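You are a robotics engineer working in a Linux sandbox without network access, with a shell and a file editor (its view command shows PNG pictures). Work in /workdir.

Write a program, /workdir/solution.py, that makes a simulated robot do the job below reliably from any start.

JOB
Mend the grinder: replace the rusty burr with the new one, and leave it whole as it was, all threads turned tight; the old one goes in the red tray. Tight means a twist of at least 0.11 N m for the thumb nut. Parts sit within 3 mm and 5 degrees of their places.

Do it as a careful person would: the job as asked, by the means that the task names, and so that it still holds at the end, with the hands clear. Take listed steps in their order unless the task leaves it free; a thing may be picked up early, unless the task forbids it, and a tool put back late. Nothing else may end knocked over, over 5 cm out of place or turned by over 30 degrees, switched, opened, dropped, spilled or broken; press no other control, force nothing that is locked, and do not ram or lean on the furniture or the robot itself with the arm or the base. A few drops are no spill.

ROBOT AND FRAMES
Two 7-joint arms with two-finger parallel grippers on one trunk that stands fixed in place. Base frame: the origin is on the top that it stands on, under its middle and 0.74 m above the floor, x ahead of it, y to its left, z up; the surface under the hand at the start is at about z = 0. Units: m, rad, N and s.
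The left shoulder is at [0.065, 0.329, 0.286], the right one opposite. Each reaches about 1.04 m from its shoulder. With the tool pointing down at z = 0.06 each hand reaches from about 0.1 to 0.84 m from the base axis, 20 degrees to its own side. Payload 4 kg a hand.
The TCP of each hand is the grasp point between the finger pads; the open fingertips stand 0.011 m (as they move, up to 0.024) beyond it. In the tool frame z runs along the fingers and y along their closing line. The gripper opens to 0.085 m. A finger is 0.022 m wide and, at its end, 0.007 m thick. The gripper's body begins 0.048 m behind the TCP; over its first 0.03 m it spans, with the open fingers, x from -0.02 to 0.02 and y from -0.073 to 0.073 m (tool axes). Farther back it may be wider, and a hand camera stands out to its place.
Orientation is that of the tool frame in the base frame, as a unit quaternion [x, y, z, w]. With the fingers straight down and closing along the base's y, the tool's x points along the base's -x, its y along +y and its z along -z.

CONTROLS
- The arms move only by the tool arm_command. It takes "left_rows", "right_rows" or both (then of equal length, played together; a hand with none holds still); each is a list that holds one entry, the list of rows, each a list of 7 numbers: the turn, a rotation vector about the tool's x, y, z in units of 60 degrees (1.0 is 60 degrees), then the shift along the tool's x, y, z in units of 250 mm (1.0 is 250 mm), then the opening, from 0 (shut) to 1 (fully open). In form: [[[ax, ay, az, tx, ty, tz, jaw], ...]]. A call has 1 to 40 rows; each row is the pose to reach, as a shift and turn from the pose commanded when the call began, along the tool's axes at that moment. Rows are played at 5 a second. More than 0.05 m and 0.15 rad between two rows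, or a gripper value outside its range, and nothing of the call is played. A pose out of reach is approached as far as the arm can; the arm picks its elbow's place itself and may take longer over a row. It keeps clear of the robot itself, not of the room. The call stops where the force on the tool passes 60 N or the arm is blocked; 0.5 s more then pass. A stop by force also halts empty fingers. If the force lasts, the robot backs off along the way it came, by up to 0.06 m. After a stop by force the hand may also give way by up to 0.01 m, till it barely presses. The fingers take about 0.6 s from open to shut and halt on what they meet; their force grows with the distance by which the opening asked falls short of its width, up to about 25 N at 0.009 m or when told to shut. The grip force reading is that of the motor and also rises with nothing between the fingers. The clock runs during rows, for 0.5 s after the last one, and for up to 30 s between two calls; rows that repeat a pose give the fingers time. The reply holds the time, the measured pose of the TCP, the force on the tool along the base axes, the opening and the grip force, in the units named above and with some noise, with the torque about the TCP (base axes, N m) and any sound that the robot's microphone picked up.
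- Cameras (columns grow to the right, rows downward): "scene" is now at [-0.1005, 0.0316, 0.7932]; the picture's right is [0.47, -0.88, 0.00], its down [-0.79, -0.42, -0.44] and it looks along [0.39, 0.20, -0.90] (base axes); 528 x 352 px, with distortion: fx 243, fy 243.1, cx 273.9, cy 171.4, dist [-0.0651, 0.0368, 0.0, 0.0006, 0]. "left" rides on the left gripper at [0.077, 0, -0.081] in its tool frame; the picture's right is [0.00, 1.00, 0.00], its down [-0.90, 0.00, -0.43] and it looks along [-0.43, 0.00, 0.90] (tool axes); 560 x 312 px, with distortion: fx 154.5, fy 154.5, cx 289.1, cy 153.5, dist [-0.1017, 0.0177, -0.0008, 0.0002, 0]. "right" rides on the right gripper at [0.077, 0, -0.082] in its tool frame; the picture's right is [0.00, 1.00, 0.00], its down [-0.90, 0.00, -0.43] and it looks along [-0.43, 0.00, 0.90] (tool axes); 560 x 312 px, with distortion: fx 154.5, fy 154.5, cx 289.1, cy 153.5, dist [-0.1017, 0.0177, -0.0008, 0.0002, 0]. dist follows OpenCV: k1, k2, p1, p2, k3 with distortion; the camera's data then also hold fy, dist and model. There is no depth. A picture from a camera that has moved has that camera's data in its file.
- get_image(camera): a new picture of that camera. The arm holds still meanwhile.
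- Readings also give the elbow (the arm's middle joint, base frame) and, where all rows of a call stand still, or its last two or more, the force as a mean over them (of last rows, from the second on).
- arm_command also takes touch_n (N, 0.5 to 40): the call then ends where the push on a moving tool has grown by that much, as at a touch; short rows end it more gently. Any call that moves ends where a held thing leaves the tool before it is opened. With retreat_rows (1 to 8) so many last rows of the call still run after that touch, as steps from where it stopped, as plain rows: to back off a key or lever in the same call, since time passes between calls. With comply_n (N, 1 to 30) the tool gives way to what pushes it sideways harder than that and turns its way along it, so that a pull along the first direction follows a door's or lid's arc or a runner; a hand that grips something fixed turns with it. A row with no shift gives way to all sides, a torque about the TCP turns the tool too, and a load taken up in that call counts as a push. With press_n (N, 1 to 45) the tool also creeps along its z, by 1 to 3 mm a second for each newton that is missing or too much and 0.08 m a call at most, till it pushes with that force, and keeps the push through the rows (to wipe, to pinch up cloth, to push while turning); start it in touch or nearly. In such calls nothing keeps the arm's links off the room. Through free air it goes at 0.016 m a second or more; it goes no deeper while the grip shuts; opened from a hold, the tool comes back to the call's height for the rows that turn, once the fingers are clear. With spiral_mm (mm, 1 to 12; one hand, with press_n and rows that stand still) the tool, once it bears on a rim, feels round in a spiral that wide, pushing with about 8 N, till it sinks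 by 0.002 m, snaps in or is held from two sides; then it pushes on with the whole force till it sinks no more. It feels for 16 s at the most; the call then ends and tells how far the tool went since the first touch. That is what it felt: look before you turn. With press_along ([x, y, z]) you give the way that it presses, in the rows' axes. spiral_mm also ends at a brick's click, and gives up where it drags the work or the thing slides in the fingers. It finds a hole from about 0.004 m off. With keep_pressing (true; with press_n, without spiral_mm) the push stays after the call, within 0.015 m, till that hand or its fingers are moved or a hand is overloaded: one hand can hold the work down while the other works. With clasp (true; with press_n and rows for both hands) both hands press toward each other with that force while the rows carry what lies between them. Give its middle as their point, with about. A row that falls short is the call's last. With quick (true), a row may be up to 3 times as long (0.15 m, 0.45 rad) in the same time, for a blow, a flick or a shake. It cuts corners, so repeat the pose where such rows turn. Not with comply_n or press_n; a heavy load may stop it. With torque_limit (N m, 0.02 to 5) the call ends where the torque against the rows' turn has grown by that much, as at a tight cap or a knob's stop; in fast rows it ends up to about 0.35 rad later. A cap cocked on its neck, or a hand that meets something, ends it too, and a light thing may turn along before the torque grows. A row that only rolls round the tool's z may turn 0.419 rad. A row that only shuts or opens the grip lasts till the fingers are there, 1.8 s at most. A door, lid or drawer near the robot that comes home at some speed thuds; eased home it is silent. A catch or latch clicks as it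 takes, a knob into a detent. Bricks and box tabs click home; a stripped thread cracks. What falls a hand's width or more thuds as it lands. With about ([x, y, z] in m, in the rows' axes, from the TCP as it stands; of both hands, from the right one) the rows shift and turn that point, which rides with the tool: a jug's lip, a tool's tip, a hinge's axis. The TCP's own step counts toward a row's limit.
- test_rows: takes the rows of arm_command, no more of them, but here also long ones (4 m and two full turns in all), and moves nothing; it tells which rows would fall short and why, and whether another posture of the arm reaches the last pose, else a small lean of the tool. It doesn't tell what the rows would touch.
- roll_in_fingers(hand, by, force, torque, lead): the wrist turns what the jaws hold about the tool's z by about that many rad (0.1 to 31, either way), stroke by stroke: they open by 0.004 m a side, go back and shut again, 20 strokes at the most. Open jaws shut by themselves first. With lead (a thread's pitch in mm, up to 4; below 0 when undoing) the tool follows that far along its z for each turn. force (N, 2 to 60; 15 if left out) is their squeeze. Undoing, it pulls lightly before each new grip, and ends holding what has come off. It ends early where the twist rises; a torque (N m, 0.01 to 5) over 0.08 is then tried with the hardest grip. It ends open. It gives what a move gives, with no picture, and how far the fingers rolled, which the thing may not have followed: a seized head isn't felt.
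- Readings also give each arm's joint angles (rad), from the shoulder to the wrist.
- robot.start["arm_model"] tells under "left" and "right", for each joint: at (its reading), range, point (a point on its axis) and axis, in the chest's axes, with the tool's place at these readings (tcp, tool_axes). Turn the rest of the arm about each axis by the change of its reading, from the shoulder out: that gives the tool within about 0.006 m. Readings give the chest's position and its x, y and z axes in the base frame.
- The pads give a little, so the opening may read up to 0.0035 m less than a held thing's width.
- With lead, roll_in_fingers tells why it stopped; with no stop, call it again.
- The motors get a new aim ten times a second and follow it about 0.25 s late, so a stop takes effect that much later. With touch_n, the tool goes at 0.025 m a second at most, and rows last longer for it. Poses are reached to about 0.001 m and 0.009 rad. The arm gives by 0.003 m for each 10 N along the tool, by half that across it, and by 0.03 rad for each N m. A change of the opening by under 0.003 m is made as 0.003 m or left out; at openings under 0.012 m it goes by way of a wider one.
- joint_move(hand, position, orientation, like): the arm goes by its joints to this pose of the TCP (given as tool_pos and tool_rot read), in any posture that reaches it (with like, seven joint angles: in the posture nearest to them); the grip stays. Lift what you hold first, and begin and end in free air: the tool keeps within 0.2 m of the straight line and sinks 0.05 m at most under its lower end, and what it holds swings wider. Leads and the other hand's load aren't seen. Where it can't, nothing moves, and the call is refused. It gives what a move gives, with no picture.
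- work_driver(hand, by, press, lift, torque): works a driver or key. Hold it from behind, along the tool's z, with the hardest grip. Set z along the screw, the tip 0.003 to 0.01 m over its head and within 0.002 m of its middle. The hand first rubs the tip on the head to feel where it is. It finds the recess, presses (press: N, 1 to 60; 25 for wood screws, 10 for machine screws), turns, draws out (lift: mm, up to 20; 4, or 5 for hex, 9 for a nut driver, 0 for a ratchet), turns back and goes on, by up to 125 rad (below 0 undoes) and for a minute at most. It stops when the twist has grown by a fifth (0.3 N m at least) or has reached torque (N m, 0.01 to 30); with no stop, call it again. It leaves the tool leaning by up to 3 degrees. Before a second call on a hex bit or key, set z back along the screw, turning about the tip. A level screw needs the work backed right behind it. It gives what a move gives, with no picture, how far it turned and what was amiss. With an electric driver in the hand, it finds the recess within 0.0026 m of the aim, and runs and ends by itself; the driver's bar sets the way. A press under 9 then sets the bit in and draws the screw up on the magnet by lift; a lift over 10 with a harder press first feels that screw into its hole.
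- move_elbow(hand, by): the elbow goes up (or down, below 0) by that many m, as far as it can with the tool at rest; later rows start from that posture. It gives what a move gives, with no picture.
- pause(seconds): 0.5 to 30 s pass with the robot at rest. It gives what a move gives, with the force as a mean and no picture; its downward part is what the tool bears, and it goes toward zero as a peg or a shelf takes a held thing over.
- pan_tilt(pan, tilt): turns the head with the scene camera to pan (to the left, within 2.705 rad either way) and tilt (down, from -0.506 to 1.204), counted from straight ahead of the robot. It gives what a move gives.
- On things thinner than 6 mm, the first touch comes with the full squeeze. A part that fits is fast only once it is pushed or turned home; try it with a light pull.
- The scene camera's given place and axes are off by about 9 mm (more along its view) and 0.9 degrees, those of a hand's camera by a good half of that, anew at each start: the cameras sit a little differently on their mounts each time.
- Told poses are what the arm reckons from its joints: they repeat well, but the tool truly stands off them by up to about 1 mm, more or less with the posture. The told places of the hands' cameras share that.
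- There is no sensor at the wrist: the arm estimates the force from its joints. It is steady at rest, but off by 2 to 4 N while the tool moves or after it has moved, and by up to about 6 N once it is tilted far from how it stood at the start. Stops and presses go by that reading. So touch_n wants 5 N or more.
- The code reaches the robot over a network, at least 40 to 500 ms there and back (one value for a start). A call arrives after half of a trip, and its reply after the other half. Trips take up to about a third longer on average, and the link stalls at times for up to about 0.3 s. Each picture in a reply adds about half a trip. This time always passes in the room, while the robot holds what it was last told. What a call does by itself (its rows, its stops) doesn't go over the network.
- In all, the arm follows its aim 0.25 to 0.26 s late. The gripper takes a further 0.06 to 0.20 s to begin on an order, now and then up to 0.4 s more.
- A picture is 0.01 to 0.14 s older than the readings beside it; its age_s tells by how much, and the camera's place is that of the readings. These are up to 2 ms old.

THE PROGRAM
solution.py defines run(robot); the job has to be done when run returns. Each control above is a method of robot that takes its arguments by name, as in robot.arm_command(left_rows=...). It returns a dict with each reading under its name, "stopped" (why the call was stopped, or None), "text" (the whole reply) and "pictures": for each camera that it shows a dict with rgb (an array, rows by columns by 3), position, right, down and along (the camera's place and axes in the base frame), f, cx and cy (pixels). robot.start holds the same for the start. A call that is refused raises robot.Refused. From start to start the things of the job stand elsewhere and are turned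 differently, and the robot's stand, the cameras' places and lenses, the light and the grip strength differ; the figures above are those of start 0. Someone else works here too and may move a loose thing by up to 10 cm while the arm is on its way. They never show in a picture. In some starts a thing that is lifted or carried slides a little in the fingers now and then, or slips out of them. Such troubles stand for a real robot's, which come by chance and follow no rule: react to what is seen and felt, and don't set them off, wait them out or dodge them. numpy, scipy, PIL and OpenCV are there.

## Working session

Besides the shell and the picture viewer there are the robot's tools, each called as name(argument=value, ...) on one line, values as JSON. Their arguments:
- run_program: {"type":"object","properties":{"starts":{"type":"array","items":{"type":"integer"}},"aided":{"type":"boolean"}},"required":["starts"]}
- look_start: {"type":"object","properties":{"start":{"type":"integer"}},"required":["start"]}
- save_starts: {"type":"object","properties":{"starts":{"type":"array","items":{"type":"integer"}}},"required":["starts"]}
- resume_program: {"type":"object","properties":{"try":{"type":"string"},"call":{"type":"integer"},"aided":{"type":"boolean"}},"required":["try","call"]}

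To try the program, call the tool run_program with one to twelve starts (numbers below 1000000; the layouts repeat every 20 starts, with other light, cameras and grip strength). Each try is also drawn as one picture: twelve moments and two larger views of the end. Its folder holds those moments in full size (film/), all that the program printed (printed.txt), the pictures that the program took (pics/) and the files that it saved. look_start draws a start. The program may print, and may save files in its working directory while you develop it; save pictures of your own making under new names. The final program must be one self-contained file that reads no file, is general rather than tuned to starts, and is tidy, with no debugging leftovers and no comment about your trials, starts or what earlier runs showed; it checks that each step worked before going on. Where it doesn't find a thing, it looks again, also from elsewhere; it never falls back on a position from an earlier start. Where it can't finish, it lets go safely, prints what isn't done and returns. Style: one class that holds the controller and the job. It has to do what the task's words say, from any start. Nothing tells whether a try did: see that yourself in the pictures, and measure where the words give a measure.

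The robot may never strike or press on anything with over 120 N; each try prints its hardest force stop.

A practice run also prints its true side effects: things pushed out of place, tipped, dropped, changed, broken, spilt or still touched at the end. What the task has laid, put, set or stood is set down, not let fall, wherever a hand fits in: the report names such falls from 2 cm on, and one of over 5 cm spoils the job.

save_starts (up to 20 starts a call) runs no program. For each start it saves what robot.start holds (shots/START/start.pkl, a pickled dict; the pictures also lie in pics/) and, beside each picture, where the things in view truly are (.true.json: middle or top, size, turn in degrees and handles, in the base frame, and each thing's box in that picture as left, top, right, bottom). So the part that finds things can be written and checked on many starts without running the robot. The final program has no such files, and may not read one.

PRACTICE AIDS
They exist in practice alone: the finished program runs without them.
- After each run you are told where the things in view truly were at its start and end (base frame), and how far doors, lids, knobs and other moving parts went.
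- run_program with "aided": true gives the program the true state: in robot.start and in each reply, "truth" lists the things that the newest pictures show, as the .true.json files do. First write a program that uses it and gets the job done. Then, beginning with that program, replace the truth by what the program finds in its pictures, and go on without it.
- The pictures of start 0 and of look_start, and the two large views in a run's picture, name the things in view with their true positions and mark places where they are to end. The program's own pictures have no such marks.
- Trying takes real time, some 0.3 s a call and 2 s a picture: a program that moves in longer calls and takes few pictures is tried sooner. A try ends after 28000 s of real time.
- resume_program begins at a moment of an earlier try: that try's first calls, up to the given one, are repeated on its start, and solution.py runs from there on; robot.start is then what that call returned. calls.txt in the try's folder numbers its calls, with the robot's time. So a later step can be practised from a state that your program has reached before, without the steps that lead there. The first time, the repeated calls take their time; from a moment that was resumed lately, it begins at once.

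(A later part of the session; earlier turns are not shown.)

View /workdir/pics/m2.png

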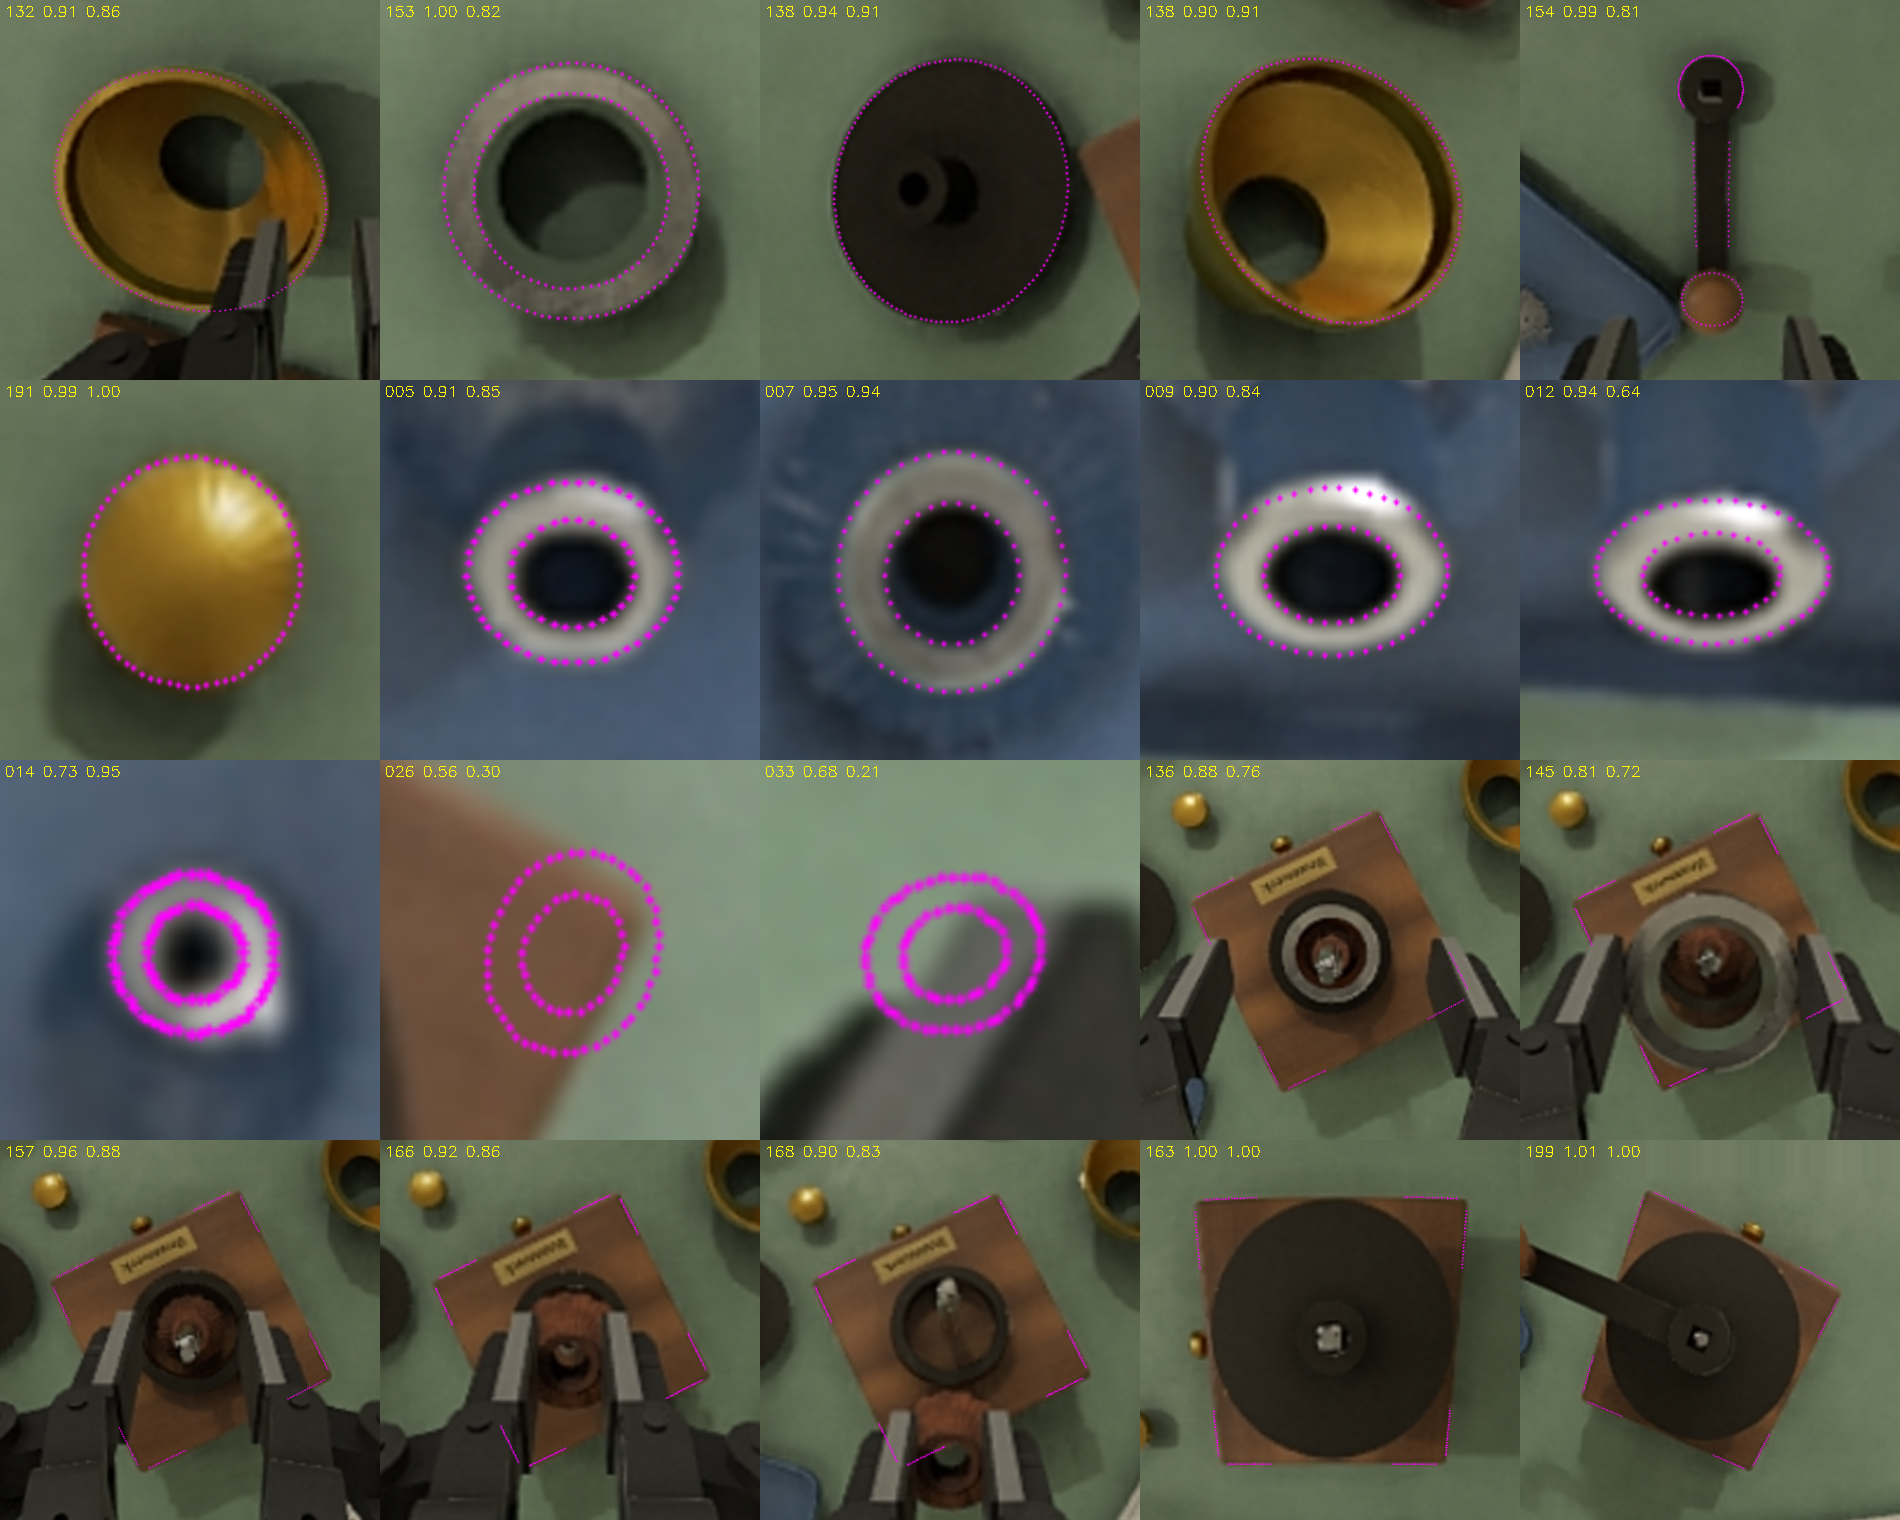

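```bash
cd /workdir; wc -l main.py; sed -n 1,450p main.py
```

```text
1050 main.py
"""Mends a hand coffee grinder: takes it apart, swaps the cone burr and builds it up again.

A thing's pose is (x, y, yaw). A stance of the hand is (x, y, z, yaw, lean): the TCP, the
heading of the side that faces away from the hand's camera, and how far the hand leans that way.
"""
import math
from types import SimpleNamespace as Record

import cv2
import numpy as np
from scipy import ndimage, optimize
from scipy.spatial.transform import Rotation

UP = np.array([0.0, 0.0, 1.0])


def heading(angle):
    """Level unit vectors."""
    return np.stack([np.cos(angle), np.sin(angle), np.zeros(np.shape(angle))], -1)


def wrap(angle, period=math.tau):
    return (angle + period / 2) % period - period / 2


def dot(a, b):
    return np.sum(a * b, -1)


def norm(a):
    return np.linalg.norm(a, axis=-1)


def rotation(vector):
    return Rotation.from_rotvec(vector).as_matrix()


def rise(height):
    """An upward step of a stance."""
    return np.array([0.0, 0.0, height, 0.0, 0.0])


def tool_axes(stance):
    yaw, lean = stance[..., 3], stance[..., 4:]
    y = heading(yaw + math.pi / 2)
    z = -np.sin(lean) * heading(yaw) - np.cos(lean) * UP
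    return np.stack([np.cross(y, z), y, z], -1)


def circle(radius, z, count=24, x=0.0, gap=0.0):
    """Points with outward normals, less an opening toward +x; a negative radius faces inward."""
    normals = heading(gap + (np.arange(count) + 0.5) * (math.tau - 2 * gap) / count)
    return radius * normals + [x, 0.0, z], normals


def sides(half_width, z, along, headings):
    """Points with outward normals on straight edges that face the given headings."""
    angles = np.repeat(headings, len(along))
    shifts = np.tile(along, len(headings))[:, None] * heading(angles + math.pi / 2)
    return half_width * heading(angles) + shifts + z * UP, heading(angles)


def corners(half_width, z, count):
    """The edges of a square near its corners."""
    along = np.linspace(0.034, 0.058, count)
    return sides(half_width, z, np.r_[-along, along], np.arange(4) * math.pi / 2)


def shank(half_width, z, count):
    """The two edges of the crank's arm."""
    points, normals = sides(half_width, z, np.linspace(-0.022, 0.022, count),
                            [math.pi / 2, -math.pi / 2])
    return points + [0.042, 0.0, 0.0], normals


# Colour classes. A palette row holds log R/G, log B/G and log brightness, less the table's.
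TABLE, PALE, WOOD, RED, BLUE, BRASS, BLACK, UNSEEN = range(8)
PALETTE = np.float32([
    (TABLE, 0, 0, 0), (TABLE, 0.02, -0.03, -0.7), (TABLE, 0.04, 0.02, 0.3),
    (PALE, 0.22, 0.08, 0.45), (PALE, 0.22, 0.06, -0.25), (BLACK, 0.25, 0, -1.35),
    (WOOD, 0.58, -0.25, -0.6), (WOOD, 0.5, -0.2, -0.1), (RED, 1.05, 0, -0.6),
    (BLUE, -0.06, 0.42, -0.4), (BRASS, 0.45, -0.8, -0.1), (BRASS, 0.36, -0.5, 0.3)])
GROUND, GREY, RUST = (TABLE, BLUE, RED), (PALE, BLACK), (WOOD, RED)

# Colour channels that fall from the inside of an outline to its outside.
REDDER, YELLOWER, GREYER, BRIGHTER = np.float32(
    [(1, -1, 0), (1, 0, -1), (0.6, -1, 0.4), (0.7, 0.3, 0)])


def other_than(*kinds):
    return [kind for kind in range(UNSEEN) if kind not in kinds]


# A thing is searched by its marks (where which colours show) and measured by its outlines.
MILL_MARKS = [(circle(0.005, 0.163), [BRASS]), (circle(0.033, 0.12), GREY),
              (circle(0.058, 0.03), [WOOD]), (circle(0.14, 0.03), GROUND)]
BOX_MARKS = [(corners(0.059, 0.062, 5), [WOOD]), (corners(0.067, 0.062, 5), other_than(WOOD))]
BOX_OUTLINE = (corners(0.063, 0.062, 18), REDDER)
MILL_OUTLINES = [BOX_OUTLINE, (circle(0.0455, 0.122, 140), -YELLOWER),
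                 (circle(0.0133, 0.164, 70), YELLOWER)]
TRAY_MARKS = {colour: [(circle(0.056, 0.01), [colour]), (circle(0.035, 0.005), [colour]),
                       (circle(0.098, 0.01), [TABLE])] for colour in (RED, BLUE)}

# Parts, top down. seat: height of the foot when built in. hold, ahead, aside, lean: the grip,
# from the foot's middle. The low parts are taken with a lean so that the palm clears the spindle.
PARTS = [
    dict(name="thumb nut", seat=0.148, radius=0.014, hold=0.027, opening=0.038, width=0.0265,
         marks=[(circle(0.0105, 0.016), [BRASS]), (circle(0.004, 0.019), [BRASS, PALE]),
                (circle(0.0175, 0.014), other_than(BRASS))],
         outlines=[(circle(0.0133, 0.016, 70), YELLOWER)]),
    dict(name="crank", seat=0.136, radius=0.056, hold=0.026, opening=0.04, width=0.0232,
         middle=0.0425,
         marks=[(circle(0.009, 0.012), GREY), (shank(0.003, 0.01, 8), GREY),
                (circle(0.008, 0.024, x=0.084), RUST), (shank(0.011, 0.01, 8), GROUND),
                (circle(0.016, 0.012, gap=1.0), GROUND)],
         outlines=[(circle(0.012, 0.012, 70, gap=1.0), GREYER), (shank(0.007, 0.01, 20), GREYER),
                   (circle(0.013, 0.022, 40, x=0.084), REDDER)]),
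    dict(name="cover", seat=0.113, radius=0.046, hold=0.036, opening=0.04, width=0.0237,
         marks=[(circle(0.042, 0.009), GREY), (circle(0.022, 0.009), GREY),
                (circle(0.05, 0.009), other_than(*GREY))],
         outlines=[(circle(0.0455, 0.009, 140), GREYER)]),
    dict(name="hopper", seat=0.074, radius=0.046, hold=0.0615, opening=0.018, width=0.0045,
         aside=0.0432,
         marks=[(circle(0.042, 0.045), [BRASS, WOOD]), (circle(0.03, 0.03), [BRASS]),
                (circle(0.05, 0.045), other_than(BRASS))],
         outlines=[(circle(0.045, 0.045, 140), YELLOWER)]),
    dict(name="ring burr", seat=0.062, radius=0.026, hold=0.037, opening=0.066, width=0.0509,
         ahead=0.004, lean=math.radians(30),
         marks=[(circle(0.0225, 0.023), [PALE]), (circle(0.03, 0.023), other_than(PALE)),
                (circle(0.011, 0.023), other_than(PALE))],
         outlines=[(circle(0.0255, 0.023, 100), GREYER), (circle(-0.0195, 0.023, 80), BRIGHTER)]),
    dict(name="rusty burr", seat=0.062, radius=0.021, hold=0.05, opening=0.034, width=0.0179,
         ahead=0.006, lean=math.radians(30),
         marks=[(circle(0.016, 0.005), RUST), (circle(0.011, 0.015), RUST),
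                (circle(0.025, 0.005), other_than(*RUST))],
         outlines=[(circle(0.0205, 0.002, 80), REDDER)]),
    dict(name="new burr", seat=0.062, radius=0.021, hold=0.05, opening=0.034, width=0.0179,
         ahead=0.006, lean=math.radians(30),
         marks=[(circle(0.0072, 0.036), [PALE]), (circle(0.002, 0.036), other_than(PALE)),
                (circle(0.028, 0.004), GROUND)],
         outlines=[(circle(0.009, 0.036, 50), BRIGHTER), (circle(-0.0053, 0.036, 30), BRIGHTER)])]

JAW_SPAN = 0.085
OVER_MILL = 0.19       # a foot at this height clears the whole grinder
OVER_TABLE = 0.075     # and at this one all that lies on the table
OVER_LEAFLET = 0.3
SPINDLE_TOP = 0.159
NUT_TOP = 0.167
PITCH = 0.001
TIGHT = 0.25           # N m
MAP_CELL, MAP_CORNER, MAP_SHAPE = 0.01, np.array([-0.3, -0.95]), (150, 190)
# Balls (x, y, z, radius) that wrap the hand, in the tool frame.
HAND_BALLS = np.array([
    (0, 0.025, 0, 0.018), (0, -0.025, 0, 0.018), (0, 0.045, -0.055, 0.03),
    (0, -0.045, -0.055, 0.03), (0.07, 0.025, -0.1, 0.035), (0.07, -0.025, -0.1, 0.035),
    (0, 0, -0.12, 0.045), (0, 0, -0.2, 0.05), (0, 0, -0.3, 0.055)])


class GrinderMender:
    """Finds the things, drives one arm and does the job. A part that is lost raises LookupError."""

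    def __init__(self, robot):
        self.robot = robot
        self.reading = robot.start
        self.arms = {hand: self.read_arm(hand) for hand in ("left", "right")}
        self.mounts = {camera: np.zeros(6) for camera in ("scene", "left", "right")}
        self.parts = [Record(**{"ahead": 0.0, "aside": 0.0, "lean": 0.0, "middle": 0.0, **part},
                             pose=None, z=part["seat"], off=0.0, turn=0.0) for part in PARTS]
        self.nut, self.crank, self.cover, self.hopper, self.ring, self.rusty, self.new = self.parts
        self.hand = self.held = self.here = self.axes = self.mill = None
        self.opening = JAW_SPAN
        self.views, self.trays, self.blocked = [], {}, []
        self.free = self.to_leaflet = self.to_wall = None

    # ------------------------------------------------------------------ seeing

    def develop(self, camera, picture):
        """Makes a view of a picture: its colour classes and the camera's corrected place."""
        rgb = picture["rgb"].astype(np.float32)
        soft = cv2.GaussianBlur(rgb, (0, 0), 0.7) + 3
        tone = np.log(np.dstack([soft[..., ::2] / soft[..., 1:2], soft.mean(2)]))
        green = (tone[..., :2].max(2) < -0.02) & (tone[..., :2].mean(2) < -0.12) & (tone[..., 2] > 3.6)
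        if green.any():
            tone -= np.median(tone[green], 0)
        apart = (tone[:, :, None] - PALETTE[:, 1:]) * np.float32([1, 1, 0.35])
        kinds = PALETTE[dot(apart, apart).argmin(2), 0].astype(np.uint8)
        view = Record(camera=camera, picture=picture, rgb=rgb, kinds=kinds, reading=self.reading)
        self.remount(view, self.mounts[camera])
        return view

    def look(self, camera=None):
        camera = camera or self.hand
        self.reading = self.robot.get_image(camera=camera)
        return self.develop(camera, self.reading["pictures"][camera])

    @staticmethod
    def remount(view, mount):
        """Shifts and turns a view's camera in its own axes."""
        told = np.array([view.picture[key] for key in ("right", "down", "along")], float)
        view.eye = view.picture["position"] + mount[:3] @ told
        view.axes = rotation(mount[3:]) @ told

    @staticmethod
    def project(view, points):
        """Rows and columns at which points show."""
        lens = view.picture
        seen = (points - view.eye) @ view.axes.T
        x, y = (seen[..., k] / np.maximum(seen[..., 2], 1e-3) for k in (0, 1))
        k1, k2, p1, p2, k3 = lens["dist"]
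        r2 = x * x + y * y
        scale = 1 + r2 * (k1 + r2 * (k2 + r2 * k3))
        column = lens["cx"] + lens["f"] * (x * scale + 2 * p1 * x * y + p2 * (r2 + 2 * x * x))
        row = lens["cy"] + lens["fy"] * (y * scale + p1 * (r2 + 2 * y * y) + 2 * p2 * x * y)
        return np.where(r2 < 7, [row, column], -9.0)

    def sample(self, view, image, points, outside=0.0):
        return ndimage.map_coordinates(image.astype(np.float32), self.project(view, points),
                                       order=1, cval=outside)

    @staticmethod
    def placed(shape, pose, z=0.0):
        turn = rotation(pose[2] * UP)
        return shape[0] @ turn.T + [pose[0], pose[1], z], shape[1] @ turn.T

    def share(self, view, mark, pose, z=0.0):
        """How much of a mark shows its colours."""
        return self.sample(view, np.isin(view.kinds, mark[1]), self.placed(mark[0], pose, z)[0]).mean()

    def search(self, view, marks, near, z=0.0, span=0.15, step=0.0015, turns=(0.0,)):
        """The pose within a span at which the marks fit best, and how well (0 to 1)."""
        size = 2 * round(span / step) + 1
        layers = []
        for (points, _), kinds in marks:
            rim = int(norm(points[:, :2]).max() / step) + 1
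            ticks = (np.arange(size + 2 * rim) - size // 2 - rim) * step
            grid = np.meshgrid(near[0] + ticks, near[1] + ticks, z + points[0, 2], indexing="ij")
            layer = self.sample(view, np.isin(view.kinds, kinds), np.concatenate(grid, 2))
            layers.append((points, rim, cv2.GaussianBlur(layer, (0, 0), 0.8)))
        ticks = (np.arange(size) - size // 2) * step
        nearness = 1 - 0.05 * np.hypot(*np.meshgrid(ticks, ticks)) / span
        best = (np.array(near, float), 0.0)
        for yaw in near[2] + np.asarray(turns):
            score = 1.0
            for points, rim, layer in layers:
                cells = np.rint((points @ rotation(yaw * UP).T)[:, :2] / step).astype(int) + rim
                hits = sum(layer[i:i + size, j:j + size] for i, j in cells)
                score = score * (0.02 + hits / len(cells))
            score = score ** (1 / len(layers)) * nearness
            i, j = np.unravel_index(score.argmax(), score.shape)
            if score[i, j] > best[1]:
                best = (np.array([near[0] + ticks[i], near[1] + ticks[j], yaw]), score[i, j])
        return best

    def edges(self, view, outline, pose, z, reach):
        """Finds an outline's edge within some pixels along each of its normals."""
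        points, normals = self.placed(outline[0], pose, z)
        pixel = norm(points.mean(0) - view.eye) / view.picture["f"]
        steps = np.arange(-int(3 * reach) - 6, int(3 * reach) + 7) * pixel / 3
        probes = points[:, None] + steps[:, None] * normals[:, None]
        profile = self.sample(view, view.rgb @ outline[1], probes, np.nan)
        fall = np.nan_to_num(-3 * ndimage.gaussian_filter1d(profile, 2.0, axis=1, order=1))[:, 5:-5]
        peak = fall[:, 1:-1].argmax(1) + 1
        a, b, c = (fall[np.arange(len(fall)), peak + k] for k in (-1, 0, 1))
        found = (b > a) & (b >= c) & (b > 0)
        shift = steps[5 + peak] + found * pixel / 6 * (a - c) / np.minimum(a - 2 * b + c, -1e-6)
        weight = found * np.minimum(b / max(np.percentile(b, 60), 2), 1) ** 2
        return Record(points=points, normals=normals, shift=shift, weight=weight, pixel=pixel)

    def measure(self, view, outlines, pose, z=0.0, reaches=(3, 2, 1.5)):
        """Lays outlines on their edges: the pose, each one's growth and the share that fits."""
        pose = np.array(pose, float)
        for reach in reaches:
            slopes, shifts, weights = [], [], []
            for k, outline in enumerate(outlines):
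                edge = self.edges(view, outline, pose, z, reach)
                slope = np.zeros((len(edge.points), 3 + len(outlines)))
                slope[:, :2] = edge.normals[:, :2]
                slope[:, 2] = np.cross(edge.points - [*pose[:2], 0], edge.normals)[:, 2]
                slope[:, 3 + k] = 1
                slopes.append(slope / edge.pixel)
                shifts.append(edge.shift / edge.pixel)
                weights.append(edge.weight)
            slope, shift, weight = map(np.concatenate, (slopes, shifts, weights))
            prior = np.diag([1e4, 1e4, 10] + [3e5] * len(outlines))
            change = np.zeros(len(prior))
            for scatter in (2, 1, 0.6, 0.4, 0.4):
                trust = weight / (1 + ((shift - slope @ change) / scatter) ** 2) ** 2
                change = np.linalg.solve((slope.T * trust) @ slope + prior, slope.T @ (trust * shift))
            pose += change[:3]
        return pose, change[3:], np.mean((np.abs(shift - slope @ change) < 0.6) & (weight > 0.1))

    def solve_mount(self, views, poses):
        """Fits the hand camera's mount to views of the whole grinder; tells the misfit in pixels."""
        rays = []
        for view, pose in zip(views, poses):
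            for k, outline in enumerate(MILL_OUTLINES):
                own = self.measure(view, [outline], pose)[0]
                edge = self.edges(view, outline, own, 0.0, 1.5)
                seen = edge.points + edge.shift[:, None] * edge.normals - view.eye
                rays.append((view, k, seen @ view.axes.T, np.sqrt(edge.weight) / edge.pixel))

        def misfits(x):
            terms = [x[:3] / 0.01, x[3:6] / 0.02, x[9:] / 0.0005]
            for view, k, seen, weight in rays:
                self.remount(view, x[:6])
                (points, normals), ray = MILL_OUTLINES[k][0], seen @ view.axes
                hit = view.eye + ray * ((points[:, 2] - view.eye[2]) / ray[:, 2])[:, None]
                hit = (hit - [x[6], x[7], 0]) @ rotation(x[8] * UP)
                off = norm(hit[:, :2]) - norm(points[:, :2]) if k else dot(hit - points, normals)
                terms.append((off - x[9 + k]) * weight)
            return np.concatenate(terms)

        guess = np.r_[self.mounts[self.hand], poses[-1], np.zeros(len(MILL_OUTLINES))]
        fit = optimize.least_squares(misfits, guess, loss="soft_l1", f_scale=0.3, x_scale=0.001)
        return fit.x[:6], fit.x[6:9], np.percentile(np.abs(fit.fun), 75)

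    def without_robot(self, view):
        """A view's colour classes, less the fingers and the arms."""
        kinds = view.kinds.copy()
        if view.camera != "scene":
            kinds[int(view.picture["cy"]) + 15:] = UNSEEN
        for hand, arm in self.arms.items():
            tcp, axes = self.tool_pose(hand, view.reading)
            joints = [arm.shoulder * [1, 1, 0], arm.shoulder, view.reading[f"{hand}_elbow"]]
            if hand != view.camera:
                joints += [tcp - arm.lengths[2] * axes[:, 2], tcp]
            points = np.concatenate([np.linspace(a, b, 15) for a, b in zip(joints, joints[1:])])
            for point, (row, column) in zip(points, self.project(view, points).T):
                if row != -9:
                    size = 0.08 * view.picture["f"] / ((point - view.eye) @ view.axes[2])
                    cv2.circle(kinds, (int(column), int(row)), int(size), UNSEEN, -1)
        return kinds

    def draw_map(self):
        """Distances from each cell of the table to what isn't bare top, the leaflet and the walls."""
        cells = np.stack(np.indices(MAP_SHAPE), -1) * MAP_CELL + MAP_CORNER
        points = np.dstack([cells, np.zeros(MAP_SHAPE)])
        bare, ground, pale = np.zeros((3, *MAP_SHAPE), bool)
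        for view in self.views:
            kinds = self.without_robot(view)
            for layer, wanted in ((bare, [TABLE]), (ground, [TABLE, BLUE]), (pale, [PALE])):
                seen = self.sample(view, np.isin(kinds, wanted), points) > 0.6
                layer |= ndimage.binary_opening(seen, np.ones((3, 3)))
        patches = ndimage.label(ground)[0]
        table = np.argwhere(patches == np.bincount(patches[ground]).argmax())
        hull = cv2.convexHull(table[:, ::-1].astype(np.int32))
        inside = cv2.fillConvexPoly(np.zeros(MAP_SHAPE, np.uint8), hull, 1) > 0
        solid = ndimage.binary_opening(pale & ~ground, np.ones((5, 5)))
        leaflet = ndimage.binary_opening(solid & inside, np.ones((5, 5)))
        self.free, self.to_leaflet, self.to_wall = (
            MAP_CELL * ndimage.distance_transform_edt(np.pad(layer[1:-1, 1:-1], 1))
            for layer in (bare & inside, ~leaflet, ~(solid & ~inside)))

    @staticmethod
    def on_map(layer, points):
        cells = np.moveaxis((points[..., :2] - MAP_CORNER) / MAP_CELL, -1, 0)
        return ndimage.map_coordinates(layer, cells, order=1)

    # ---------------------------------------------------------------- planning

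    def read_arm(self, hand):
        model = self.reading["arm_model"][hand]
        chest = np.array(self.reading["chest axes"])
        points = np.array([*model["point"], model["tcp"]]) @ chest + self.reading["chest position"]
        axes = np.array(model["axis"]) @ chest
        return Record(at=model["at"], points=points, axes=axes / norm(axes)[:, None],
                      tool=(np.array(model["tool_axes"]) @ chest).T, shoulder=points[1],
                      side=np.sign(axes[0, 2]), lengths=norm(np.diff(points[1::2], axis=0)))

    @staticmethod
    def forward(arm, angles):
        """The TCP and the tool's axes at these joint angles."""
        tcp, axes = arm.points[7], arm.tool
        for k in reversed(range(7)):
            turn = rotation(arm.axes[k] * (angles[k] - arm.at[k]))
            tcp, axes = arm.points[k] + turn @ (tcp - arm.points[k]), turn @ axes
        return tcp, axes

    def posture(self, stance):
        """Joint angles, elbow and wrist at a stance, with the elbow straight up."""
        arm, axes = self.arms[self.hand], tool_axes(stance)
        upper, fore, hand = arm.lengths
        wrist = stance[..., :3] - hand * axes[..., 2]
        span = wrist - arm.shoulder
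        swing = np.arctan2(span[..., 1], span[..., 0])
        bend = np.arccos(np.clip((dot(span, span) - upper ** 2 - fore ** 2) / (2 * upper * fore), -1, 1))
        tilt = (np.arctan2(norm(span[..., :2]), span[..., 2])
                - np.arctan2(fore * np.sin(bend), upper + fore * np.cos(bend)))
        upper_way, fore_way = (np.sin(a)[..., None] * heading(swing) + np.cos(a)[..., None] * UP
                               for a in (tilt, tilt + bend))
        hinge, wrist_hinge = heading(swing + math.pi / 2), np.cross(fore_way, axes[..., 2])
        twist = np.arctan2(dot(np.cross(wrist_hinge, hinge), fore_way), dot(hinge, wrist_hinge))
        roll = np.arctan2(dot(np.cross(wrist_hinge, axes[..., 1]), axes[..., 2]),
                          -dot(wrist_hinge, axes[..., 1]))
        angles = [arm.side * swing, tilt, 0 * tilt, bend, arm.side * twist,
                  np.arccos(np.clip(dot(fore_way, axes[..., 2]), -1, 1)), arm.side * roll]
        return np.stack(angles, -1), arm.shoulder + upper * upper_way, wrist

    @staticmethod
    def middle(part):
        return part.pose[:2] + part.middle * heading(part.pose[2])[:2]

    def posts(self, near=None):
        """Upright cylinders (x, y, radius, height) round what stands about, less that at a pose."""
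        robot = [(0, 0, 0.055, 1.0), *((*arm.shoulder[:2], 0.055, 0.36) for arm in self.arms.values())]
        things = [(*self.mill[:2], 0.095, 0.17), *self.blocked]
        things += [(*pose[:2], 0.085, 0.03) for pose in self.trays.values()]
        things += [(*self.middle(part), part.radius, 0.045) for part in self.parts
                   if part.pose is not None and part is not self.held]
        return robot + [post for post in things if near is None or norm(near[:2] - post[:2]) > 0.05]

    def crowding(self, stance, posts):
        """Grows from zero as the hand or the forearm comes near something."""
        _, elbow, wrist = self.posture(stance)
        balls = stance[..., None, :3] + HAND_BALLS[:, :3] @ np.swapaxes(tool_axes(stance), -1, -2)
        balls = np.concatenate([balls, np.stack([elbow, (elbow + wrist) / 2], -2)], -2)
        z = balls[..., 2]
        gaps = [self.on_map(self.to_wall, balls),
                np.hypot(self.on_map(self.to_leaflet, balls) + 0.2 * z, np.maximum(z - 0.27, 0))]
        gaps += [np.hypot(np.maximum(norm(balls[..., :2] - (x, y)) - radius, 0), np.maximum(z - top, 0))
                 for x, y, radius, top in posts]
        gaps = np.min(gaps, 0) - np.r_[HAND_BALLS[:, 3], 0.05, 0.05]
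        return np.sum(np.maximum(1 - gaps / 0.04, 0) ** 2, -1)

    def strain(self, stance):
        """Grows from zero as the arm comes near a limit."""
        angles, _, wrist = self.posture(stance)
        span = wrist - self.arms[self.hand].shoulder
        excess = [(norm(span) - 0.69) / 0.015, (0.29 - norm(span)) / 0.015,
                  (0.16 - norm(span[..., :2])) / 0.04, (np.abs(angles[..., 4]) - 1.5) / 0.5,
                  (angles[..., 5] - 1.7) / 0.15, (0.45 - angles[..., 5]) / 0.2,
                  (np.abs(angles[..., 6]) - 2.4) / 0.4]
        return np.sum(np.maximum(excess, 0) ** 2, 0)

    @staticmethod
    def stance(where, z, yaw, lean=0.0, ahead=0.0, aside=0.0):
        point = np.asarray(where)[..., :2] + (
            ahead * heading(yaw) + aside * heading(yaw + math.pi / 2))[..., :2]
        return np.stack(np.broadcast_arrays(point[..., 0], point[..., 1], z, yaw, lean), -1)

    def gripping(self, part, where, z, yaw):
        """The stance that holds a part with its foot at a place."""
        ahead = part.ahead + (part.off if part is self.held else 0.0)
        return self.stance(where, z + part.hold, yaw, part.lean, ahead, part.aside)

    def viewing(self, part, where, z, yaw):
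        """The stance near that grip that has the camera about straight over the place."""
        return self.stance(where, z + part.hold, yaw, part.lean, 0.055 if part.lean else 0.077)

    def easy_yaw(self, where):
```

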